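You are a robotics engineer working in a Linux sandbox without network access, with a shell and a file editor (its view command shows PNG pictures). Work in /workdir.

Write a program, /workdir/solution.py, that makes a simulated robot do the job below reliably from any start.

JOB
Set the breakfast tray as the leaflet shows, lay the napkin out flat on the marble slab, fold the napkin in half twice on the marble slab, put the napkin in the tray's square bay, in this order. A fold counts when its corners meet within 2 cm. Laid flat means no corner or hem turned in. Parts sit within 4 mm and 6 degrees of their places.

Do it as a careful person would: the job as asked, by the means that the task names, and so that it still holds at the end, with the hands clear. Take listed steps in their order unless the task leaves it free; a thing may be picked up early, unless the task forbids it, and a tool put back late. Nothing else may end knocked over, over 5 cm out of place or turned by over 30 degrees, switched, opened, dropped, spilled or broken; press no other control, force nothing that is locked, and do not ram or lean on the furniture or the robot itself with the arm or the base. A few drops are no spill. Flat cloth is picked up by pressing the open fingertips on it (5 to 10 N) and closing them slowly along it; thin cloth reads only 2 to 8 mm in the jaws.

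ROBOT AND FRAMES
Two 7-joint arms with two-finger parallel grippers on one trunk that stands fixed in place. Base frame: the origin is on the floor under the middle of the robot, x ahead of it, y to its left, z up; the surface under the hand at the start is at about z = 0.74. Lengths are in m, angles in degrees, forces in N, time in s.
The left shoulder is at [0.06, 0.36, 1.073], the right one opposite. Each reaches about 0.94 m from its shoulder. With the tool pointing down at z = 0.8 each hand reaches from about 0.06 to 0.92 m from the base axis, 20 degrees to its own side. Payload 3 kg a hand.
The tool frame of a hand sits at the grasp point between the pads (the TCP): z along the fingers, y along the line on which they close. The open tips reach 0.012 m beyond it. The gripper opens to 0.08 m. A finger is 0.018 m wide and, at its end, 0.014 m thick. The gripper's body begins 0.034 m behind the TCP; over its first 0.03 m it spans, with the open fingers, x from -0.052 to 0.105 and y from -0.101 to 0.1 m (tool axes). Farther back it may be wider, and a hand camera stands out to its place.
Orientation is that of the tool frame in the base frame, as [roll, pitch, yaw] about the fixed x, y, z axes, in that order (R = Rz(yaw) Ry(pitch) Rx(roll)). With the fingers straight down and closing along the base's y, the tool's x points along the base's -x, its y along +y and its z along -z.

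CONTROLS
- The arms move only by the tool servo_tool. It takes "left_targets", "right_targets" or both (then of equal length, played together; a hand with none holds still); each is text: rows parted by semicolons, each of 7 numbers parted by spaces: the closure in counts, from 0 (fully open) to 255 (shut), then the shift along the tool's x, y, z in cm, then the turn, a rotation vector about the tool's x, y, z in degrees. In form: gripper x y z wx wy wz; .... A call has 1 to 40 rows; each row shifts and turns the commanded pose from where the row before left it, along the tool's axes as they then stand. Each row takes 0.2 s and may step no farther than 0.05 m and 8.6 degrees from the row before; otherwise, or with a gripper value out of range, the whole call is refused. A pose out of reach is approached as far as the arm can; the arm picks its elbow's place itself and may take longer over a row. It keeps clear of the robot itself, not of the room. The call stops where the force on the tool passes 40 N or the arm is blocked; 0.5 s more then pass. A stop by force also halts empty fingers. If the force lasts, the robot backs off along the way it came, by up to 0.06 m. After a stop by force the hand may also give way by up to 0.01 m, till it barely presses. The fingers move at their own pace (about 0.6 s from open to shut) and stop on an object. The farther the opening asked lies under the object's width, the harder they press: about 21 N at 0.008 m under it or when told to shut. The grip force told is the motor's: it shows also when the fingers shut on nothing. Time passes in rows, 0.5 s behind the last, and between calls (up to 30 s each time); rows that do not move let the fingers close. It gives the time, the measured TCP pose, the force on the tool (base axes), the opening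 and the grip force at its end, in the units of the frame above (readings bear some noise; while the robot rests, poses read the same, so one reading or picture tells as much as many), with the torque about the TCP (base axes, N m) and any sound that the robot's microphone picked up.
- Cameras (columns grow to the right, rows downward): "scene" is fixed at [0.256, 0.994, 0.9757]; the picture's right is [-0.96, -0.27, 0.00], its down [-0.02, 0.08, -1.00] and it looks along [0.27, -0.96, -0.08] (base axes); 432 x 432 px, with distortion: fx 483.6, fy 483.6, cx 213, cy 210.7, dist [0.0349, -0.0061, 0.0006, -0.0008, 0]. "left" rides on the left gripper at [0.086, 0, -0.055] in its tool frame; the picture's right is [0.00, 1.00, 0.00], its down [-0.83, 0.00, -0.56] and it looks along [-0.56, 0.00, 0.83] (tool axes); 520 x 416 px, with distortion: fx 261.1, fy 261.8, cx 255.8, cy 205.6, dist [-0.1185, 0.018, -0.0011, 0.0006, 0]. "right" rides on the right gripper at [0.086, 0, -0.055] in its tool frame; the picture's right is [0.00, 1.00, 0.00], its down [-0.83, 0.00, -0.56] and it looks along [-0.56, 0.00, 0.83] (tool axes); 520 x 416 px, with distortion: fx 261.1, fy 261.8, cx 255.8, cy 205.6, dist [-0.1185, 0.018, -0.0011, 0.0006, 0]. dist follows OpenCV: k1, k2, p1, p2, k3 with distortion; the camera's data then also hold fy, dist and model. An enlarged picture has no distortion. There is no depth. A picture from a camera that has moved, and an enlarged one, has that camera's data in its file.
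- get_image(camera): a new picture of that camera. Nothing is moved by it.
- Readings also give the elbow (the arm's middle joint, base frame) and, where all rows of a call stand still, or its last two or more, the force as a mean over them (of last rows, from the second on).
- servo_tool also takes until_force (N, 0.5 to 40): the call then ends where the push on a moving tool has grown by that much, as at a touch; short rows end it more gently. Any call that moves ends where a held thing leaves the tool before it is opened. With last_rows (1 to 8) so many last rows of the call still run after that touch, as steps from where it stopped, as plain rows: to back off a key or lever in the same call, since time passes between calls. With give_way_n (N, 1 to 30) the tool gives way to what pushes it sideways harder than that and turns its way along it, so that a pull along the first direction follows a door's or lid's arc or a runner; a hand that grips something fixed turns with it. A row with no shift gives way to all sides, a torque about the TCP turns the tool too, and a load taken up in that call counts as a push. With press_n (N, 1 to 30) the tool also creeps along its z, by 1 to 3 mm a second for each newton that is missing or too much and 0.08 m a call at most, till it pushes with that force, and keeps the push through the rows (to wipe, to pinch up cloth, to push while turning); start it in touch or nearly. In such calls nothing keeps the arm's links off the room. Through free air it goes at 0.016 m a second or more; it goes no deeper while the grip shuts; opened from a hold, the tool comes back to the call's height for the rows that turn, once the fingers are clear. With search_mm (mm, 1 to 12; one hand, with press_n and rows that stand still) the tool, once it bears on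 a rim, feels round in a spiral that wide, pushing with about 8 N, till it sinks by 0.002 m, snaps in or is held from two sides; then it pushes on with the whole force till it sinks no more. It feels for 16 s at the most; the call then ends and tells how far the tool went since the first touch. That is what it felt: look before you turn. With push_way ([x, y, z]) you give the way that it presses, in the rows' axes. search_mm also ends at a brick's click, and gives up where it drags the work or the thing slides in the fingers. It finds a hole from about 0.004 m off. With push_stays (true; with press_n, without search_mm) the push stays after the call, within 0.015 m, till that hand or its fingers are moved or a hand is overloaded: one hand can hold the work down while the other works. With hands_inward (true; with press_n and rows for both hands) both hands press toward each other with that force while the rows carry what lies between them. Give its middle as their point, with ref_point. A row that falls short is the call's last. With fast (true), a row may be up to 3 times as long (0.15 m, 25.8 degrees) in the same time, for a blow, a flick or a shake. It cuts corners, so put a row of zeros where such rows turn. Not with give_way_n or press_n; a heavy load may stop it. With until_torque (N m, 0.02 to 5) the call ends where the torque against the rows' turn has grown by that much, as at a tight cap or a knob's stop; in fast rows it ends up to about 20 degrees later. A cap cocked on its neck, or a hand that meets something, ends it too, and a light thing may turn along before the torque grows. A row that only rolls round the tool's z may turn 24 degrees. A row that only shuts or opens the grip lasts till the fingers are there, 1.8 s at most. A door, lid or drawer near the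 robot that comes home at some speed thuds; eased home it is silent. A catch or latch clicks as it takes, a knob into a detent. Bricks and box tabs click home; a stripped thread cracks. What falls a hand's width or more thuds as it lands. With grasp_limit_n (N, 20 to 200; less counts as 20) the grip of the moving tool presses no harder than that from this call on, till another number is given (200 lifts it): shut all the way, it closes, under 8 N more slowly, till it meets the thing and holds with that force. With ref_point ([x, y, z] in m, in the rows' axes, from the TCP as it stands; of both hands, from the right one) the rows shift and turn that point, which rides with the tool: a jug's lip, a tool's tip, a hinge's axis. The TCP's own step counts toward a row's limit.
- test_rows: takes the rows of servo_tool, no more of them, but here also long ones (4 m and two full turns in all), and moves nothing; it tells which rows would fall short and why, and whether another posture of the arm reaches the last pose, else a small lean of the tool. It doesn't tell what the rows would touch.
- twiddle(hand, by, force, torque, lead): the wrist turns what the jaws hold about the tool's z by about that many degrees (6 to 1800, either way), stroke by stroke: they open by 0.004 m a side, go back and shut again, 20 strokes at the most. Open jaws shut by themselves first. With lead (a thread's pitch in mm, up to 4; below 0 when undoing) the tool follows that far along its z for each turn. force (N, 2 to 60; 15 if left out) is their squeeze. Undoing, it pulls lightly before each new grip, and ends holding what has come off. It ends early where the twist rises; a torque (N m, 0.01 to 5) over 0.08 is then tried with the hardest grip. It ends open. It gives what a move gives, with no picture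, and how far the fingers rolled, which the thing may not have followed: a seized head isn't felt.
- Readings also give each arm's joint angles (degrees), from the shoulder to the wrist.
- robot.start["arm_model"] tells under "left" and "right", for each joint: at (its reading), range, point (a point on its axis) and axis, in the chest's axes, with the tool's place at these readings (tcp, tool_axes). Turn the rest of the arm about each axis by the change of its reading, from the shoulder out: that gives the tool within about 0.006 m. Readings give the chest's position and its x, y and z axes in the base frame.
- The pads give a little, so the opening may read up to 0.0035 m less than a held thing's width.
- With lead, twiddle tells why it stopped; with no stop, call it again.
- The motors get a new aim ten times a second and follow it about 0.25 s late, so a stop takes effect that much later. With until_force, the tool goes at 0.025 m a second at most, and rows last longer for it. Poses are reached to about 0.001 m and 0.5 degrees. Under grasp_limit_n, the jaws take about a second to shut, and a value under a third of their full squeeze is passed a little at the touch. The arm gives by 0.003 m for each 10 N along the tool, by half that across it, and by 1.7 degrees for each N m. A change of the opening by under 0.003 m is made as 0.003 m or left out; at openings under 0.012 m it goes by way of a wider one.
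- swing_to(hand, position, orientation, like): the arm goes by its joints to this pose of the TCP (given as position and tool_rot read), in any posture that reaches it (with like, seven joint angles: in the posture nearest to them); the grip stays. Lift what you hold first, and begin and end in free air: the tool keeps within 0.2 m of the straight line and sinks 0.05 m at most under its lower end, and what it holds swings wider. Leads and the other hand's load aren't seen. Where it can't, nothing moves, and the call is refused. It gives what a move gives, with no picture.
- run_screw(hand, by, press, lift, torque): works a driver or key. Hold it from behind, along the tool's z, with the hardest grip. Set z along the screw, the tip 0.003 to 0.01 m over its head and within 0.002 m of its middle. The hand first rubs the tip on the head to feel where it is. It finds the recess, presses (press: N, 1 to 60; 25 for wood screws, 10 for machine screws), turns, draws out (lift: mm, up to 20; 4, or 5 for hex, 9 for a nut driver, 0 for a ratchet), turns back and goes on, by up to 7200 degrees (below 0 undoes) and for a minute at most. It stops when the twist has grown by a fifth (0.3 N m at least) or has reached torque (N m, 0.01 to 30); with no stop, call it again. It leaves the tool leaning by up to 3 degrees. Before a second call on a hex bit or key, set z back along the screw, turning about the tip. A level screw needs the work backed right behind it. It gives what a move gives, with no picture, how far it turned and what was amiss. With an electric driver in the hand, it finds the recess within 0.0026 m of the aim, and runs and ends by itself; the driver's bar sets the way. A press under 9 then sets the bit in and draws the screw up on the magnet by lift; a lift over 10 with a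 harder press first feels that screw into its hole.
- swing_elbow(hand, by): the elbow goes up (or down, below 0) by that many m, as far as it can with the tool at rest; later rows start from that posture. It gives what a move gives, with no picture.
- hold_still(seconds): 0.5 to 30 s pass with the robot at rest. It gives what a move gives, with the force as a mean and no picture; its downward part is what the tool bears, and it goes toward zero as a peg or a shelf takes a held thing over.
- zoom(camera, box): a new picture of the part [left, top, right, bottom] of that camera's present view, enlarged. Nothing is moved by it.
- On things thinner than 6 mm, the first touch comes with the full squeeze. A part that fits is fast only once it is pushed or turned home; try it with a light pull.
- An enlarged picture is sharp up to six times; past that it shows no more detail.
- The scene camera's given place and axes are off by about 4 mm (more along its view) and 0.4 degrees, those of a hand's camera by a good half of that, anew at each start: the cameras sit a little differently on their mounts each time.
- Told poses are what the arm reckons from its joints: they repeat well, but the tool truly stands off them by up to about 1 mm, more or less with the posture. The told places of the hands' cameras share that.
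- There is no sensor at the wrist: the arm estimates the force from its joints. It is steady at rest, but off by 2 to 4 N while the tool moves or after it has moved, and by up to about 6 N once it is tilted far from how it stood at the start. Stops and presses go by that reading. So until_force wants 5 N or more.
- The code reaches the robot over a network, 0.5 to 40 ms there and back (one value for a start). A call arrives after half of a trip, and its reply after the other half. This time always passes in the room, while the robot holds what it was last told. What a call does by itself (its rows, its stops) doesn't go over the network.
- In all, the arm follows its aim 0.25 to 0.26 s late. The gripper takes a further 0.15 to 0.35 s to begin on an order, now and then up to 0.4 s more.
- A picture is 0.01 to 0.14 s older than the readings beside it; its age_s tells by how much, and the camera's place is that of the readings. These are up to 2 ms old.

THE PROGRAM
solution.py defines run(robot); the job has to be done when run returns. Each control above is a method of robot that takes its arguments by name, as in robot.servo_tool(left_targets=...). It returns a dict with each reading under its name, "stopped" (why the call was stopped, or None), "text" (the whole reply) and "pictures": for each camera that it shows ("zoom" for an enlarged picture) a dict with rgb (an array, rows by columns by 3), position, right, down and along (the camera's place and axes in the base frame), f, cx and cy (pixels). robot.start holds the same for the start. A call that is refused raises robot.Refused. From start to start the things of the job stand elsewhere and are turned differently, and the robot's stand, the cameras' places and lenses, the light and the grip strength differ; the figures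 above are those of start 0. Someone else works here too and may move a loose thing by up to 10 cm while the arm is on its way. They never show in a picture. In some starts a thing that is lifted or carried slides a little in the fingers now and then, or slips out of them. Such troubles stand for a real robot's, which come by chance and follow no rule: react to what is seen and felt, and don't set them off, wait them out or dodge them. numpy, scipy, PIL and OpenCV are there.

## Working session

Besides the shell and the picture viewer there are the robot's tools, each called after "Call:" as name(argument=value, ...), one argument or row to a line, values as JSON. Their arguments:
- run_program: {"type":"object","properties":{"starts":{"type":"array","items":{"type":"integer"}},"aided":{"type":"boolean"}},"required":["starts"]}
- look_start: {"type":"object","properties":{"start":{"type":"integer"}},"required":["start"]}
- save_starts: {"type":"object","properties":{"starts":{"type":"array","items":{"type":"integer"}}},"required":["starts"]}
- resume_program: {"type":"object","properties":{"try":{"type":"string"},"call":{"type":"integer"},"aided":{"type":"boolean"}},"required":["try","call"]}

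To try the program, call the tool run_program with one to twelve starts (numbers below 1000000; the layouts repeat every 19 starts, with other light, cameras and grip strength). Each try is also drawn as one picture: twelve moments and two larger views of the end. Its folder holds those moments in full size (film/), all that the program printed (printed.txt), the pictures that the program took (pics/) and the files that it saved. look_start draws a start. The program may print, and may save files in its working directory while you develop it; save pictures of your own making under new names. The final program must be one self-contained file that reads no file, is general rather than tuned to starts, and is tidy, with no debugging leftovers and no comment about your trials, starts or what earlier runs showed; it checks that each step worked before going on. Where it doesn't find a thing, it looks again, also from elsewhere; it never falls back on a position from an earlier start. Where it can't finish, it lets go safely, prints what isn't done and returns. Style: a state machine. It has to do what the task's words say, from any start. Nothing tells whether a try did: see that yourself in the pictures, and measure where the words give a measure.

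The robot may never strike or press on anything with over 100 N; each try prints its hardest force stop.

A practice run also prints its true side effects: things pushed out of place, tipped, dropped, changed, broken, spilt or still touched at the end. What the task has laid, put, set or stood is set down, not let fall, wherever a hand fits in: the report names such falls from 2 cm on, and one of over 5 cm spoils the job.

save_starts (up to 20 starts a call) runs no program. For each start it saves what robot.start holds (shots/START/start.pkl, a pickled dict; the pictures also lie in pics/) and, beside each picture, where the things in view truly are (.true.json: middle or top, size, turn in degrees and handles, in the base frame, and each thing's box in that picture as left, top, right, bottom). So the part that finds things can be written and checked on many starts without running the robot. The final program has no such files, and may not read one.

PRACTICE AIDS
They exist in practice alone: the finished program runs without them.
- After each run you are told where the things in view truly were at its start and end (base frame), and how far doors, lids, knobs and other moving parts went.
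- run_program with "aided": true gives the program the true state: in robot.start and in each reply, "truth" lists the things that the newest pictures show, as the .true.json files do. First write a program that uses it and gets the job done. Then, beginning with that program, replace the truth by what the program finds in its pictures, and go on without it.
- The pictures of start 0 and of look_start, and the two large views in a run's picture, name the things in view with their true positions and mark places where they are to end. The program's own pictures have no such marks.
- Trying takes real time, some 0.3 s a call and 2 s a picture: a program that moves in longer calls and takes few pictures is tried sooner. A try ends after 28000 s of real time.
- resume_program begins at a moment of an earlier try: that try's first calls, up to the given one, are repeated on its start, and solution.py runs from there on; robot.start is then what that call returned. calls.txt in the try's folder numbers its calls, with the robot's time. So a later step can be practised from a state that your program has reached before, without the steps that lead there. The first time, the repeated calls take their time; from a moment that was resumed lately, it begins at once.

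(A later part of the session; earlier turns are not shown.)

```bash
cd /workdir; wc -l src/*.py; cat src/50_tray.py
```

```text
   387 src/10_base.py
    69 src/20_calib.py
   105 src/25_outlines.py
   214 src/30_parts.py
   207 src/40_room.py
   387 src/50_tray.py
   134 src/55_fallen.py
   173 src/60_cloth.py
   739 src/70_napkin.py
   286 src/90_job.py
  2701 total
# ---------------------------------------------------------------- setting the tray

ORDER = ("egg cup", "egg", "honey pot", "beaker", "butter pot", "salt shaker", "pepper shaker")
GRIP_HEIGHT = {"egg cup": 0.04, "egg": 0.032, "honey pot": 0.039, "beaker": 0.052, "butter pot": 0.029,
               "salt shaker": 0.044, "pepper shaker": 0.044}
CUP_FLOOR = 0.028
ON_REST = 0.005
FOUND, SURE = 0.2, 0.33
Plan = collections.namedtuple("Plan", "hand take opening put target")


class TraySetter:
    """Finds the parts, hands them across the slab where need be and seats them in the tray."""

    SURVEYS = (("left", (-0.08, 0.32, 0.36, 0, 26), (0.16, 0.33, 0.36, 0, 30), (0.0, 0.33, 0.38, 65, 28)),
               ("left", (0.2, 0.33, 0.26, 25, 35), (0.0, 0.33, 0.28, -70, 30), (-0.14, 0.3, 0.26, -110, 30),
                (-0.04, 0.05, 0.36, -30, 28)),
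               ("right", (-0.04, 0.0, 0.38, 20, 28), (0.0, -0.3, 0.34, 0, 28), (0.08, -0.2, 0.3, 50, 30)))

    def __init__(self, cell):
        self.cell, self.arms, self.room = cell, cell.arms, cell.room
        self.seated = []
        self.doubted, self.not_at = set(), collections.defaultdict(list)
        self.held = None

    def seat_of(self, name):
        if name == "egg":
            return self.seat_of("egg cup") + UP * CUP_FLOOR
        return lift(to_world(self.room.tray, WELLS[name][:2]), TRAY_FLOOR)

    # looking

    def places(self, name):
        """The places at which the part may stand."""
        room = self.room
        spots = to_world(room.slab, make_grid((-0.22, -0.48), (0.38, 0.5), 0.003)).reshape(-1, 2)
        spots = spots[~room.under_leaflet(spots)]
        for other, (foot, _) in room.parts.items():
            if other != name and {name, other} != {"egg", "egg rest"}:
                spots = spots[norm(spots - foot[:2]) > SHAPES[other].radius + SHAPES[name].radius - 0.008]
        for spot in self.not_at[name]:
            spots = spots[norm(spots - spot[:2]) > 0.03]
        on_tray = np.all(np.abs(to_frame(room.tray, spots)) < TRAY / 2, -1)
        feet = lift(spots, np.where(on_tray, TRAY_FLOOR, TABLE))
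        if name == "egg" and "egg rest" in room.parts:
            feet[norm(spots - room.parts["egg rest"][0][:2]) < 0.01, 2] = TABLE + ON_REST
        return feet

    @staticmethod
    def best_guess(name, views, places):
        """The part at the best of these places, standing or lying, whichever the views bear out more."""
        standing = SHAPES[name].rated(views, *SHAPES[name].find(views, places)[:2])
        lying = FALLEN[name].find(views, places)
        print("  fallen", name, *[(f.foot, f.axis, round(f.score, 2)) for f in (standing, lying)])  #dev
        return max(standing, lying, key=lambda find: find.score)

    def survey(self):
        """Finds every part that is not yet seated, looking on from elsewhere while one is missing or in doubt.

        Those that have not plainly shown upright by then may have fallen over, and want a closer look.
        """
        room, views = self.room, []
        wanted = [name for name in SHAPES if name not in self.seated]
        for hand, *spots in self.SURVEYS:
            room.chart()
            views += self.cell.views(hand, *spots)
            for name in wanted:
                room.parts.pop(name, None)
            found = {name: SHAPES[name].find(views, self.places(name)) for name in wanted}
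            doubtful = set(wanted) & set(ORDER)
            while found:
                name = max(found, key=lambda n: found[n].score)
                foot, _, score = found.pop(name)
                print("  survey", name, foot, round(score, 2))  #dev
                if score > (SURE if name in self.doubted else FOUND):
                    doubtful.discard(name)
                if score > (0.13 if name == "egg rest" else FOUND):
                    room.parts[name] = (foot, UP)
                    found.update({other: SHAPES[other].find(views, self.places(other)) for other in found
                                  if norm(found[other].foot - foot) < SHAPES[other].radius + SHAPES[name].radius})
            if not doubtful:
                break
        self.doubted = doubtful
        if doubtful: n = next(COUNT); [keep(f"sv{n}_{i}", view) for i, view in enumerate(views)]; print("  sv", n)  #dev
        for name in sorted(doubtful):
            foot, axis, score = self.best_guess(name, views, self.places(name))
            if score > 0.25:
                room.parts[name] = (foot, axis)

    def fit_tray(self, views, shift, turn, held=()):
        """Finds the tray anew, and takes the seated parts along with it."""
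        room = self.room
        bodies = [SHAPES[name].body(*room.parts[name]) for name in self.seated] if shift < 0.01 else []
        edges = tray_edges(0.003 if shift < 0.01 else 0.008, self.seated)
        views = [view.behind([*bodies, *held]) for view in views]
        frame, score = fit_outline(views, edges, room.tray, shift, turn, 0.0002, rivals=7 * (shift > 0.01))
        showing = outline_score(views, edges, frame[None], 0.0015)[1][0]
        print("  tray", frame, round(score, 2), round(showing, 2))  #dev
        if score < 0.45 * showing or not views:
            raise Trouble("the tray is not where it was")
        room.tray = room.tray + (frame - room.tray) * showing ** 2
        for name in self.seated:
            room.parts[name] = (self.seat_of(name), UP)

    def follow_tray(self, view, held):
        """Makes sure of the tray's place from over a seat. Where it has been moved, it is found again before all else."""
        try:
            self.fit_tray([view], 0.006, 1, [held])
        except Trouble:
            self.fit_tray([view], 0.11, 15, [held])
            raise

    def find_tray(self):
        """Finds the tray from above, and from aside where that does not show it."""
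        views = []
        x, y = to_frame(self.room.slab, self.room.tray[:2])
        for way in ((0.36, 0, 15), (0.4, -40, 25)):
            self.room.chart()
            views += self.cell.views("right", (x + 0.04, y, *way))
            with contextlib.suppress(Trouble):
                return self.fit_tray(views, 0.11, 15)
        raise Trouble("the tray is nowhere to be seen")

    def check_tray(self):
        """Looks the tray over and keeps as seated only those parts that stand in their seats."""
        self.find_tray()
        self.room.chart()
        x, y = to_frame(self.room.slab, to_world(self.room.tray, (0.1, 0)))
        doubtful = list(self.seated)
        for way in ((0.24, 0, 28), (0.24, 70, 20), (0.24, -50, 25)):
            for view in self.cell.views("right", (x, y, *way)) if doubtful else ():
                self.fit_tray([view], 0.006, 1)
                doubtful = [name for name in doubtful if not self.confirm(name, view, 0.52)]
        if "egg" in self.seated and "egg" not in doubtful:
            doubtful = [name for name in doubtful if name != "egg cup"]
        self.seated = [name for name in self.seated if name not in doubtful]

    @staticmethod
    def in_hand(name, view, grip):
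        """The foot and axis of the held part in the tool frame: as they were, unless the view shows it slid."""
        shape, tool, best = SHAPES[name], view.tool, np.zeros(3)

        def fit(trials, reach):
            pivots = Rotation.from_rotvec(np.outer(trials[:, 2], [0, 1, 0]), degrees=True)
            feet, ups = pivots.apply(grip[0]) + trials[:, [0, 2, 1]] * [1, 0, 1], pivots.apply(grip[1])
            return shape.score([view], tool[:3] + feet @ axes(tool).T, ups @ axes(tool).T, reach, False), feet, ups

        unmoved = fit(frames_around(best, (0.001, 0.002, 0), (0.0005, 0.0005, 1)), 0.0006)[0].max()
        best[1] = 0.009
        for step, span in ((0.0024, 5), (0.0012, 3), (0.0006, 3)):
            steps = step * np.array([1, 1, 2000])
            trials = frames_around(best, span * steps, steps)
            scores, feet, ups = fit(trials, step)
            pick = np.argmax(scores - 8 * norm(trials[:, :2]) - 0.003 * np.abs(trials[:, 2]))
            best = trials[pick]
        print("  in hand", name, best * [1000, 1000, 1], round(scores[pick], 2), round(unmoved, 2))  #dev
        return (feet[pick], ups[pick]) if scores[pick] > unmoved + 0.12 else grip

    # planning

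    def stances(self, hand, name, foot, pitch, opening, lean=0):
        """The poses in which the hand can hold the part at that place, with their worth, the best first.

        With a lean along its closing line, the hand also stands off that way, to get into a corner.
        """
        skin, found = hand_points(opening), []
        for yaw in range(-210, 211, 15):
            aside = np.sign(lean) * unit(yaw + 90)
            centre = foot[:2] + aside * (opening / 2 - SHAPES[name].radius - 0.004)
            p = pose(centre, foot[2] + GRIP_HEIGHT[name], yaw, pitch, abs(lean) * aside)
            strain = arm_strain(hand, p)
            clearance = self.room.clearance(p, skin) if wrist_allows(hand, p) and strain < 1 else 0
            if clearance:
                twist = abs(yaw - bearing(p[:2] - SHOULDER[hand]) + 20 * SIDE[hand])
                found.append((np.log(clearance / 0.022) - twist / 300 - (abs(pitch) + 2 * abs(lean)) / 40 - 1.2 * strain, p))
        return sorted(found, key=lambda item: -item[0])

    def plan(self, hand, name, targets, least=-9.0, cramped=False):
        """How the hand can take the part and set it down at one of the targets, or None."""
        foot, width = self.room.parts[name][0], 2 * SHAPES[name].radius
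        self.room.chart(without=[name, "egg cup", "egg rest"] if name == "egg" else [name])
        opening, options = OPEN if cramped else width + 0.018, []
        for pitch in (0, 12, 24, 36, -12, -24):
            takes = [stance for lean in ((-15, -7, 7, 15) if cramped else (0,))
                     for stance in self.stances(hand, name, foot, pitch, opening, lean)[:3]]
            for rank, target in enumerate(targets if takes else ()):
                for put_worth, put in self.stances(hand, name, target, pitch, width + 0.01)[:3]:
                    options += [(worth + put_worth - 0.1 * rank - abs(put[3] - take[3]) / 600,
                                 Plan(hand, take, opening, put, target)) for worth, take in takes]
        options = sorted((option for option in options if option[0] > least), key=lambda option: -option[0])
        if options:
            self.cell.park(OTHER[hand])
        for worth, plan in options[:16]:
            path = [shifted(plan.take, dz=0.1), plan.take, shifted(plan.take, dz=0.05), shifted(plan.put, dz=0.05), plan.put]
            if self.arms.reaches({hand: path}):
                print("  plan", hand, name, round(worth, 2), plan.take, plan.put, cramped)  #dev
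                return plan
        return None

    def relay_spots(self, name, start):
        """Free places that both hands reach, those nearest to the part's way from there first."""
        room = self.room
        room.chart(without=[name])
        spots = to_world(room.slab, make_grid((-0.17, -0.18), (0.12, 0.34), 0.02)).reshape(-1, 2)
        free = ndimage.distance_transform_edt(room.relief[0.003] <= TABLE + 0.001)[room.cells(spots)] * room.CELL
        spread = np.array([norm(spots - SHOULDER[hand]) for hand in HANDS])
        cost = 12 * np.maximum(0.075 - free, 0) + 6 * np.maximum(np.abs(spread - 0.54) - 0.14, 0).sum(0)
        cost += 0.5 * (norm(spots - start[:2]) + norm(spots - room.tray[:2]))
        chosen = []
        for i in np.argsort(cost):
            if free[i] > SHAPES[name].radius + 0.015 and all(norm(spots[i] - c[:2]) > 0.05 for c in chosen):
                chosen.append(lift(spots[i], TABLE))
        return chosen[:4]

    # handling

    def holds(self, hand, name):
        return -0.013 < self.arms.opening(hand) - 2 * SHAPES[name].radius < 0.004

    def take(self, name, plan):
        """Grips the part where a close look shows it. Gives its foot and axis in the tool frame."""
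        arms, shape, hand, take = self.arms, SHAPES[name], plan.hand, plan.take
        foot = self.room.parts[name][0]
        self.room.chart()
        arms.set_opening(hand, plan.opening)
        hover = at_height(take, foot[2] + shape.height + 0.04)
        if not self.cell.travel(hand, hover):
            raise Trouble(f"the {hand} hand has no way to the {name}")
        view = arms.look(hand)
        keep(f"hover{next(COUNT)}_{name}", view)  #dev
        seen, score = shape.find_close(view, foot)
        print("  hover", name, seen, (seen - foot) * 1000, round(score, 2))  #dev
        if score < 0.52:
            raise Trouble(f"the {name} is not where it was")
        take = shifted(take, *(seen - foot))
        if arms.move(hand, at_height(take, hover[2]), take, step=0.006, settle=1, until_force=8):
            raise Trouble(f"the fingers met something on their way down to the {name}")
        arms.home_in(hand, take)
        view = arms.look(hand)
        keep(f"down{next(COUNT)}_{name}", view)  #dev
        score = shape.score([view], shape.refine([view], seen)[None], UP, 0.0012, coloured=False)[0]
        print("  down", name, (shape.refine([view], seen) - seen) * 1000, round(score, 2))  #dev
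        if score < 0.35:
            raise Trouble(f"the {name} is not between the fingers")
        return self.close_on(hand, name, seen, UP)

    @staticmethod
    def grip_at(p, foot, axis):
        """The foot and axis of a part in the frame of a tool that has closed on it at this pose."""
        return (foot - p[:3]) @ axes(p) * [1, 0, 1], axis @ axes(p)

    def close_on(self, hand, name, foot, axis):
        arms = self.arms
        arms.grip([hand], 2 * SHAPES[name].radius - 0.014, grasp_limit_n=20 if name == "egg" else 200)
        print("  grip", arms.opening(hand), arms.reading[hand + "_gripper_force"])  #dev
        if not self.holds(hand, name):
            raise Trouble(f"the fingers did not close on the {name}")
        del self.room.parts[name]
        self.held = hand, name, self.grip_at(arms.measured(hand), foot, axis)
        return self.held[2]

    def carry(self, hand, name, grip, goal):
        """Carries the part low over the table, so that it could not fall far."""
        shape, (foot, axis) = SHAPES[name], grip
        skin = np.concatenate([hand_points(2 * shape.radius), shape.body(foot, axis), [foot]])
        self.room.chart()
        if not self.cell.travel(hand, goal, skin, TABLE + GRIP_HEIGHT[name] + 0.011):
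            raise Trouble(f"the {hand} hand has no way on with the {name}")
        if not self.holds(hand, name):
            raise Trouble(f"the {name} slipped out")

    @staticmethod
    def upright_at(put, grip, target):
        """The pose, near the planned one, that has the held part upright on the target."""
        foot, axis = grip
        p = pose(put, 0, put[3], np.degrees(np.arctan2(axis[0], -axis[2])))
        return shifted(p, *(target - p[:3] - axes(p) @ foot))

    def let_go(self, hand, name):
        arms = self.arms
        arms.grip([hand], 2 * SHAPES[name].radius + 0.01)
        self.held = None
        rise = SHAPES[name].height - GRIP_HEIGHT[name] + 0.04
        arms.move(hand, shifted(arms.aim[hand], dz=rise), step=0.015, settle=2)

    def lower(self, hand, goal):
        """Sets the held part down. Tells how far above the goal it came to rest."""
        arms = self.arms
        near = shifted(goal, dz=min(0.013, arms.aim[hand][2] - goal[2]))
        if not arms.move(hand, near, step=0.005, until_force=6):
            arms.move(hand, shifted(goal, dz=-0.002), step=0.002, until_force=5)
        print("  lower", (arms.measured(hand) - goal) * [1000, 1000, 1000, 1, 1, 1], arms.force(hand), arms.reading["stopped"])  #dev
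        return arms.measured(hand)[2] - goal[2]

    def put_on_table(self, hand, name, grip, put, target):
        self.carry(hand, name, grip, self.upright_at(put, grip, target + 0.012 * UP))
        view = self.arms.look(hand)
        keep(f"held{next(COUNT)}_{name}", view)  #dev
        grip = self.in_hand(name, view, grip)
        self.lower(hand, self.upright_at(put, grip, target))
        self.let_go(hand, name)
        self.room.parts[name] = (target, UP)

    def put_in_seat(self, name, grip, put, offsets):
        """Lines the part up over its seat by eye and lowers it in. False where it stays on the rim."""
        arms, hand = self.arms, "right"
        above = UP * (0.026 if name == "egg" else 0.018)
        self.carry(hand, name, grip, self.upright_at(put, grip, self.seat_of(name) + above))
        for offset in offsets:
            view = arms.look(hand)
            keep(f"seat{next(COUNT)}_{name}", view)  #dev
            if not self.holds(hand, name):
                raise Trouble(f"the {name} slipped out")
            self.in_hand(name, view, grip)  #dev
            self.follow_tray(view, view.tool[:3] + SHAPES[name].body(*grip) @ axes(view.tool).T)
            goal = self.upright_at(put, grip, self.seat_of(name) + lift(offset, 0))
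            arms.home_in(hand, shifted(goal, *above), 0.0003)
            if self.lower(hand, goal) < 0.0045 and self.holds(hand, name):
                self.let_go(hand, name)
                return True
            arms.move(hand, shifted(goal, *above), step=0.01, settle=2)
        return False

    def put_aside(self):
        """Stands what a hand still holds on a free place nearby."""
        hand, name, grip = self.held
        now, grip = self.arms.aim[hand], self.in_hand(name, self.arms.look(hand), grip)
        pitch = np.degrees(np.arctan2(grip[1][0], -grip[1][2]))
        spots, bay = self.relay_spots(name, now), lift(to_world(self.room.tray, BAY), TRAY_FLOOR)
        self.room.chart()
        if hand == "right" and self.room.relief[0.022][self.room.cells(bay)] < DECK:
            spots.insert(0, bay)
        for spot in sorted(spots, key=lambda s: norm(s - now[:3])):
            for _, put in self.stances(hand, name, spot, pitch, OPEN)[:4]:
                if self.arms.reaches({hand: [shifted(put, dz=0.05), put]}):
                    self.put_on_table(hand, name, grip, put, spot)
                    return
        raise Trouble(f"there is no place to put the {name} aside")

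    def free_hands(self):
        if self.held and self.holds(*self.held[:2]):
            self.put_aside()
        self.held = None

    def confirm(self, name, view, least=0.62):
        """Whether the view shows the part upright in its seat."""
        seat = self.seat_of(name)
        others = [SHAPES[other].body(*self.room.parts[other]) for other in self.seated
                  if norm(self.seat_of(other)[:2] - view.position[:2]) < norm(seat[:2] - view.position[:2]) - 0.02]
        foot, score = SHAPES[name].find_close(view.behind(others, seat[2] + (0.019 if name == "egg" else 0.011)), seat)
        print("  confirm", name, (foot - seat) * 1000, round(score, 2))  #dev
        return norm(foot - seat) < 0.005 and score > least

    def seat(self, name, plan, offsets):
        if not self.put_in_seat(name, self.take(name, plan), plan.put, offsets):
            return False
        self.room.parts[name] = (self.seat_of(name), UP)
        view = self.arms.look("right")
        keep(f"done{next(COUNT)}_{name}", view)  #dev
        if not self.confirm(name, view):
            raise Trouble(f"the {name} is not seated")
        self.seated.append(name)
        return True

    def set_part(self, name):
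        """Brings the part to its seat. One that stays on the rim is stood aside and gripped afresh."""
        self.doubted.add(name)
        if name not in self.room.parts:
            raise Trouble(f"the {name} is nowhere to be seen")
        plan = self.plan("right", name, [self.seat_of(name)], least=-2.5)
        foot = self.room.parts[name][0]
        if not plan:
            spots = self.relay_spots(name, foot)
            hand = "left" if to_frame(self.room.slab, foot)[1] > 0.05 else "right"
            relay = (self.plan(hand, name, spots, least=-3.2) or self.plan(hand, name, spots, cramped=True)
                     or self.plan(hand, name, spots))
            if relay:
                self.put_on_table(hand, name, self.take(name, relay), relay.put, relay.target)
        for offsets in (np.zeros((1, 2)), np.vstack([(0, 0), 0.0017 * unit(np.array([0, 180, 60, 240, 120, 300]))])):
            plan = plan or self.plan("right", name, [self.seat_of(name)])
            if not plan:
                raise Trouble(f"no hand can get at the {name}")
            if self.seat(name, plan, offsets):
                return self.doubted.discard(name)
            self.put_aside()
            plan = None
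        raise Trouble(f"the {name} does not go into its seat")
```

```bash
cd /workdir; cat src/55_fallen.py; cat src/90_job.py
```

```text
# ---------------------------------------------------------------- standing up what has fallen over

FLANK_GRIP = {"egg cup": 0.039, "egg": 0.032, "honey pot": 0.035, "beaker": 0.05, "butter pot": 0.022,
              "salt shaker": 0.042, "pepper shaker": 0.042}


class Righter:
    """Stands a fallen part up: the hand takes it leaning one way and sets it down leaning the other.

    Where there is no room or reach for that, the part is first laid down at a better place.
    """

    def __init__(self, setter):
        self.setter, self.cell, self.arms, self.room = setter, setter.cell, setter.arms, setter.room

    def hands_for(self, place):
        return sorted(HANDS, key=lambda hand: abs(norm(place[:2] - SHOULDER[hand]) - 0.45))

    def inspect(self, name):
        """Finds from close views of all its sides whether the part stands, or how it lies."""
        setter = self.setter
        foot, axis = self.room.parts[name]
        middle, views = foot + axis * SHAPES[name].height / 2, []
        hand = self.hands_for(middle)[0]
        easy = bearing(middle[:2] - SHOULDER[hand]) - 45 * SIDE[hand]
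        self.room.chart()
        for yaw in sorted(easy + wrap(bearing(axis) + np.arange(0, 360, 90) - easy)):
            view = self.cell.view(hand, middle, 0.22, yaw, 35)
            views += [view] if view else []
        n = next(COUNT); [keep(f"ly{n}_{name}_{i}", view) for i, view in enumerate(views)]  #dev
        places = setter.places(name)
        places = places[np.argsort(norm(places[:, :2] - middle[:2]))[:600]]
        foot, axis, score = setter.best_guess(name, views, places)
        truth(self.arms.robot, name)  #dev
        if score < 0.38:
            setter.not_at[name].append(middle)
            raise Trouble(f"the {name} is not where it seemed to be")
        if axis[2] < 0.8:
            foot, axis = FALLEN[name].right_way_round(views, foot, axis)
            axis[2] = max(axis[2], -0.05)
        self.room.parts[name] = (foot, axis / norm(axis))

    def worth(self, hand, p, skin):
        """How much room and ease the hand has at this pose, or None where it has none."""
        strain = arm_strain(hand, p)
        clearance = self.room.clearance(p, skin) if wrist_allows(hand, p) and strain < 1 else 0
        return np.log(clearance / 0.022) / 2 - 1.2 * strain if clearance else None

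    def ranked(self, hand, poses, opening):
        skin = hand_points(opening)
        rated = [(self.worth(hand, p, skin), p) for p in poses]
        return [p for _, p in sorted((item for item in rated if item[0] is not None), key=lambda item: -item[0])]

    @staticmethod
    def flank_pose(name, foot, axis, yaw, pitch):
        p = pose(foot, 0, yaw, pitch)
        p[:3] = foot + axis * FLANK_GRIP[name] - 0.005 * axes(p)[:, 2]
        return p

    def free_spots(self, hand, name):
        """Places on the bare table within easy reach of the hand, those with the most room first."""
        room = self.room
        spots = to_world(room.slab, make_grid((-0.17, -0.18), (0.2, 0.4), 0.04)).reshape(-1, 2)
        free = ndimage.distance_transform_edt(room.relief[0.003] <= TABLE + 0.001)[room.cells(spots)] * room.CELL
        cost = 3 * np.maximum(0.11 - free, 0) + np.abs(norm(spots - SHOULDER[hand]) - 0.52)
        return [lift(spots[i], TABLE) for i in np.argsort(cost) if free[i] > SHAPES[name].radius + 0.02][:14]

    def plans(self, hand, name, foot, axis, upright):
        """The pairs of poses with which the hand can take the part and put it down, upright or lying well."""
        room, opening = self.room, 2 * SHAPES[name].radius + 0.014
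        room.chart(without=[name, "napkin"])
        stances = ((0, 55), (0, 50), (0, 45), (180, -25), (180, -20)) if upright else itertools.product((0, 180), (0, 20, -20, 40))
        takes = self.ranked(hand, [self.flank_pose(name, foot, axis, bearing(axis) + turn + lap, pitch)
                                   for turn, pitch in stances for lap in (0, -360, 360)], opening)
        room.chart(without=[name])
        spots = self.free_spots(hand, name)
        for take in takes:
            grip = self.setter.grip_at(take, foot, axis)
            if upright:
                puts = [self.setter.upright_at(pose(spot, 0, yaw), grip, spot) for spot in spots for yaw in range(-210, 211, 30)]
            else:
                puts = self.good_lies(hand, name, grip, [spot for spot in spots if norm(spot - take[:3]) > 0.05])
            for put in self.ranked(hand, puts, opening)[:4]:
                yield take, put

    def good_lies(self, hand, name, grip, spots):
        """The poses that lay the held part level where the hand will have room to lean over its top."""
        skin, radius, poses = hand_points(2 * SHAPES[name].radius + 0.014), SHAPES[name].radius, []
        for spot, turn in itertools.product(spots, (150, 120, 90)):
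            heading = bearing(spot[:2] - SHOULDER[hand]) - SIDE[hand] * turn
            axis = lift(unit(heading), 0)
            foot = spot + UP * radius - axis * FLANK_GRIP[name]
            if (self.worth(hand, self.flank_pose(name, foot, axis, heading, 55), skin) or -9) > -0.9:
                back = grip[1][0] > 0
                p = pose(spot, 0, heading + 180 * back * SIDE[hand], np.degrees(np.arctan(grip[1][2] / grip[1][0])))
                poses.append(shifted(p, *(foot - p[:3] - axes(p) @ grip[0])))
        return poses

    def plan(self, name):
        foot, axis = self.room.parts[name]
        for upright, hand in itertools.product((True, False), self.hands_for(foot)):
            for take, put in list(itertools.islice(self.plans(hand, name, foot, axis, upright), 16)):
                self.cell.park(OTHER[hand])
                path = [shifted(take, dz=0.1), take, shifted(take, dz=0.06), shifted(put, dz=0.06), put]
                if self.arms.reaches({hand: path}):
                    print("  righting", hand, upright, take, put)  #dev
                    return hand, take, put, upright
        raise Trouble(f"no hand can get at the fallen {name}")

    def right(self, name):
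        """Stands the part up, or lays it where that can be done."""
        arms, setter = self.arms, self.setter
        self.inspect(name)
        if self.room.parts[name][1][2] > 0.8:
            return setter.doubted.discard(name)
        hand, take, put, upright = self.plan(name)
        self.room.chart()
        arms.set_opening(hand, 2 * SHAPES[name].radius + 0.014)
        if not self.cell.travel(hand, shifted(take, dz=SHAPES[name].radius + 0.03)):
            raise Trouble(f"the {hand} hand has no way to the {name}")
        if arms.move(hand, take, step=0.006, settle=1, until_force=8) and arms.aim[hand][2] > take[2] + 0.005:
            raise Trouble(f"the fingers met something on their way down to the {name}")
        keep(f"flank{next(COUNT)}_{name}", arms.look(hand))  #dev
        grip = setter.close_on(hand, name, *self.room.parts[name])
        foot, axis = put[:3] + axes(put) @ grip[0], axes(put) @ grip[1]
        if upright:
            setter.put_on_table(hand, name, grip, put, lift(foot, TABLE))
            setter.doubted.discard(name)
        else:
            setter.carry(hand, name, grip, shifted(put, dz=0.012))
            setter.lower(hand, put)
            setter.let_go(hand, name)
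            self.room.parts[name] = (foot, axis)
        truth(arms.robot, name)  #dev
# ---------------------------------------------------------------- the job

class State(enum.Enum):
    LOOK_ROUND = "finding the slab, the tray and the leaflet"
    CALIBRATE = "calibrating the hand cameras"
    FIND_PARTS = "finding the parts"
    SET_PART = "seating a part"
    RIGHT_PART = "standing a fallen part up"
    FREE_PART = "putting a held part aside"
    CHECK_TRAY = "checking the tray"
    READ_NAPKIN = "looking at the napkin"
    SPREAD = "laying the napkin flat"
    SMOOTH = "smoothing the napkin's corners"
    TURN = "turning the napkin on the slab"
    TURN_OVER = "turning the napkin over"
    MIDDLE = "sliding the napkin onto the slab"
    OFFER = "sliding the napkin to the table's edge"
    FOLD = "folding the napkin"
    STROKE = "smoothing the folded napkin"
    STOW = "putting the napkin in the bay"
    CENTRE = "centring the napkin in the bay"
    FREE_NAPKIN = "letting go of the napkin"
    LAST_CHECK = "checking the finished tray"
    DONE = "done"


class Job:
    """The state machine. The step of each state gives the next state, or raises Trouble."""

    OUTLOOKS = ((0.56, -0.1), (0.5, -0.22), (0.62, 0.0))
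    CALIBRATION_VIEWS = (((-0.05, 0.4, 20, 8), (-0.05, 0.3, 100, 25), (-0.08, 0.36, 170, 10), (-0.02, 0.27, 60, 15)),
                         ((0.04, 0.3, 0, 15), (-0.12, 0.28, 140, 15), (0.0, 0.34, -30, 20)))

    def __init__(self, robot):
        self.cell = Cell(robot)
        self.arms, self.room = self.cell.arms, self.cell.room
        self.setter, self.napkin = TraySetter(self.cell), NapkinHandler(self.cell)
        self.righter = Righter(self.setter)
        self.visits, self.tries = collections.Counter(), collections.Counter()
        self.outlook, self.stowed = [], False
        # For each state: its step, the state that follows a trouble, and how often it may be entered.
        self.states = {
            State.LOOK_ROUND: (self.look_round, State.LOOK_ROUND, len(self.OUTLOOKS)),
            State.CALIBRATE: (self.calibrate_cameras, State.CALIBRATE, 2),
            State.FIND_PARTS: (self.find_parts, State.FIND_PARTS, 16),
            State.SET_PART: (self.set_part, State.FREE_PART, 30),
            State.RIGHT_PART: (self.right_part, State.FREE_PART, 16),
            State.FREE_PART: (self.free_part, State.FREE_PART, 14),
            State.CHECK_TRAY: (self.check_tray, State.CHECK_TRAY, 18),
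            State.READ_NAPKIN: (self.read_napkin, State.FREE_NAPKIN, 120),
            State.SPREAD: (self.spread, State.FREE_NAPKIN, 24),
            State.SMOOTH: (self.smooth, State.FREE_NAPKIN, 40),
            State.TURN: (self.turn, State.FREE_NAPKIN, 24),
            State.TURN_OVER: (self.turn_over, State.FREE_NAPKIN, 12),
            State.MIDDLE: (self.slide_to_middle, State.FREE_NAPKIN, 12),
            State.OFFER: (self.offer, State.FREE_NAPKIN, 30),
            State.FOLD: (self.fold, State.FREE_NAPKIN, 12),
            State.STROKE: (self.stroke, State.FREE_NAPKIN, 12),
            State.STOW: (self.stow, State.FREE_NAPKIN, 6),
            State.CENTRE: (self.centre, State.FREE_NAPKIN, 5),
            State.FREE_NAPKIN: (self.free_napkin, State.FREE_NAPKIN, 16),
            State.LAST_CHECK: (self.last_check, State.LAST_CHECK, 3),
        }

    def run(self):
        state = State.LOOK_ROUND
        while state is not State.DONE:
            step, after_trouble, most = self.states[state]
            self.visits[state] += 1
            if self.arms.reading["clock"] > (850 if NO_TRAY else DEV_CAP): return print("Gave up: time")  #dev
            if self.visits[state] > most:
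                return self.give_up(state)
            print("==", state.name, self.arms.reading["clock"])  #dev
            try:
                before = state  #dev
                state = step()
                watch(self, before)  #dev
            except (Trouble, self.arms.robot.Refused) as trouble:
                print(f"Trouble while {state.value}: {trouble}.")
                state = after_trouble
        print("The tray is set, and the napkin lies folded in its bay.")

    def give_up(self, state):
        """Sets down what is held, takes the hands clear and says what is not done."""
        for free in (self.setter.free_hands, self.napkin.free_hands, self.clear_hands) if self.room.relief else ():
            with contextlib.suppress(Trouble, self.arms.robot.Refused):
                free()
        undone = [f"seat the {name}" for name in ORDER if name not in self.setter.seated]
        if not self.stowed:
            undone += ["lay the napkin flat and fold it once", "fold it a second time", "put it in the bay"][self.napkin.folds or 0:]
        print(f"Gave up {state.value}. Not done: {', '.join(undone) or 'the last check'}.")

    def clear_hands(self):
        for hand in HANDS:
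            self.cell.park(hand)

    # the room

    def look_round(self):
        arms, room = self.arms, self.room
        arms.move_both({hand: [at_height(arms.aim[hand], 1.08), Cell.parking(hand)] for hand in HANDS})
        arms.move("right", viewpoint(self.OUTLOOKS[self.visits[State.LOOK_ROUND] - 1], 0.5, 0, 16), settle=2)
        views = self.outlook
        views.append(arms.look("right"))
        room.slab, slab_score = fit_outline(views, slab_edges(), np.array([0.57, 0.0, 0.0]), 0.2, 6)
        room.tray, tray_score = fit_outline(views, tray_edges(0.015), np.append(room.on_slab(0, -0.35), 0), 0.12, 30)
        arms.move("right", viewpoint(room.on_slab(0.02, 0), 0.45, 10, 30), settle=2)
        views.append(arms.look("right"))
        room.leaflet, leaflet_score = fit_outline(views, leaflet_edges(), np.append(room.on_slab(0.16, 0), 0), 0.14, 15)
        print("slab", room.slab, slab_score, room.tray, tray_score, room.leaflet, leaflet_score)  #dev
        _SC["S"] = room.slab  #dev
        if slab_score < 0.15 or min(tray_score, leaflet_score) < 0.28:
            raise Trouble("they do not all show")
        room.chart()
        return State.CALIBRATE

    def calibrate_camera(self, hand):
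        """Finds how that camera sits on its mount, and its colour cast. Gives the views that were taken for it."""
        grid, views = to_world(self.room.slab * [1, 1, 0], make_grid((-0.2, -0.22), (0.12, 0.22), 0.001)), []
        for spots in self.CALIBRATION_VIEWS:
            views += self.cell.views(hand, *[(x, 0, far, -SIDE[hand] * yaw, slant) for x, far, yaw, slant in spots])
            correction = calibrate(views, grid) if views else None
            if correction is not None:
                self.arms.correction[hand], self.arms.white[hand] = correction, marble_tint(views, grid[::4, ::4])
                print("calib", hand, len(views), correction, self.arms.white[hand])  #dev
                return views
        raise Trouble(f"the {hand} camera's views of the slab do not agree")

    def calibrate_cameras(self):
        room, views = self.room, self.outlook
        above = self.calibrate_camera("right")[0]
        for view in views:
            view.correct(self.arms.correction["right"])
        room.slab = fit_outline(views, slab_edges(), room.slab, 0.012, 1)[0]
        room.tray = fit_outline(views, tray_edges(0.008), room.tray, 0.012, 2)[0]
        room.leaflet = fit_outline(views, leaflet_edges(), room.leaflet, 0.012, 2)[0]
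        sheet = find_sheet(above, self.napkin.ground(), 0)
        if sheet:
            room.napkin = sheet.points
        room.chart()
        self.calibrate_camera("left")
        return State.FIND_PARTS

    # the tray

    def find_parts(self):
        self.setter.survey()
        if NO_TRAY: sweep(self); self.setter.check_tray = lambda: 0; self.setter.seated = list(ORDER); return self.turn_to_napkin()  #dev
        return State.SET_PART

    def next_part(self):
        return next((name for name in ORDER if name not in self.setter.seated), None)

    def set_part(self):
        name = self.next_part()
        if name is None:
            return State.CHECK_TRAY
        if name in self.room.parts and name in self.setter.doubted:
            return State.RIGHT_PART
        print(name)  #dev
        self.setter.set_part(name)
        return State.SET_PART

    def right_part(self):
        self.righter.right(self.next_part())
        return State.SET_PART

    def free_part(self):
        self.setter.free_hands()
        return State.CHECK_TRAY

    def check_tray(self):
        self.setter.check_tray()
        return self.turn_to_napkin() if len(self.setter.seated) == len(ORDER) else State.FIND_PARTS

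    # the napkin

    def turn_to_napkin(self):
        self.room.napkin = np.zeros((0, 2))
        self.room.chart()
        return State.READ_NAPKIN

    def read_napkin(self):
        """Sees how the napkin lies, which tells whether the last step worked and what comes next."""
        napkin = self.napkin
        napkin.survey()
        if napkin.follows_end():
            if not napkin.overhangs(0.001 * max(self.tries[State.OFFER] - 2, 0)):
                return State.OFFER
            self.tries[State.OFFER] = 0
            return {None: State.TURN_OVER, 0: State.FOLD, 1: State.FOLD, 2: State.STOW}[napkin.folds]
        if napkin.folds == 2 and napkin.near_bay():
            if not napkin.in_bay() and self.visits[State.CENTRE] < 3:
                return State.CENTRE
            return State.LAST_CHECK if napkin.in_bay() and napkin.corners_meet(0.005) else State.SPREAD
        if self.tries[State.MIDDLE] > 2:
            return State.SPREAD
        if napkin.reaches_edge() and napkin.sheet.fill > 0.8:
            return State.MIDDLE
        if not (napkin.folds and napkin.has_size(napkin.folds) and napkin.corners_meet()):
            napkin.folds = None
            if not (self.tries[State.SMOOTH] and napkin.lies_flat(FULLY_OUT if self.tries[State.SMOOTH] < 2 else WELL_OUT)):
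                if napkin.is_narrow() and not self.tries[State.TURN]:
                    return State.TURN
                if napkin.has_size(0) and self.tries[State.SMOOTH] < 3:
                    return State.SMOOTH
                return State.OFFER if not self.tries[State.TURN_OVER] and napkin.find_hem() else State.SPREAD
            if not napkin.on_slab() and not self.tries[State.MIDDLE]:
                return State.MIDDLE
            napkin.folds = 0
        elif not self.tries[State.STROKE]:
            return State.STROKE
        napkin.note_near_end()
        return State.OFFER

    def spread(self):
        """Spreads the napkin with both hands. One that lies folded, or will not open, is shaken out with one."""
        for state in (State.SMOOTH, State.MIDDLE, State.TURN, State.TURN_OVER, State.OFFER):
            self.tries[state] = 0
        sheet = self.napkin.sheet
        folded = sheet.fill > 0.86 and sheet.size.min() < 0.19
        self.napkin.spread(one_handed=folded or (self.visits[State.SPREAD] % 4 == 0 and sheet.fill < 0.8))
        return State.READ_NAPKIN

    def smooth(self):
        self.napkin.smooth_corners(self.tries[State.SMOOTH])
        self.tries[State.SMOOTH] += 1
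        return State.READ_NAPKIN

    def turn(self):
        self.tries[State.TURN] += 1
        self.napkin.turn_side_near()
        return State.READ_NAPKIN

    def turn_over(self):
        self.tries[State.SMOOTH] = self.tries[State.MIDDLE] = 0
        self.tries[State.TURN_OVER] += 1
        self.napkin.turn_over()
        return State.READ_NAPKIN

    def slide_to_middle(self):
        self.tries[State.MIDDLE] += 1
        self.napkin.slide_to_middle()
        return State.READ_NAPKIN

    def offer(self):
        self.tries[State.OFFER] += 1
        self.napkin.offer()
        return State.READ_NAPKIN

    def fold(self):
        self.napkin.fold()
        self.tries[State.MIDDLE] = self.tries[State.STROKE] = 0
        return State.READ_NAPKIN

    def stroke(self):
        self.tries[State.STROKE] += 1
        self.napkin.smooth_fold()
        return State.READ_NAPKIN

    def stow(self):
        self.setter.find_tray()
        self.room.chart()
        self.napkin.stow()
        return State.READ_NAPKIN

    def centre(self):
        self.napkin.centre_in_bay()
        return State.READ_NAPKIN

    def free_napkin(self):
        self.napkin.free_hands()
        return State.READ_NAPKIN

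    def last_check(self):
        self.stowed = True
        self.room.napkin, self.room.napkin_height = self.napkin.sheet.points, 0.025
        self.setter.check_tray()
        if len(self.setter.seated) < len(ORDER):
            return State.FIND_PARTS
        self.clear_hands()
        return State.DONE


def run(robot):
    Job(robot).run()
```

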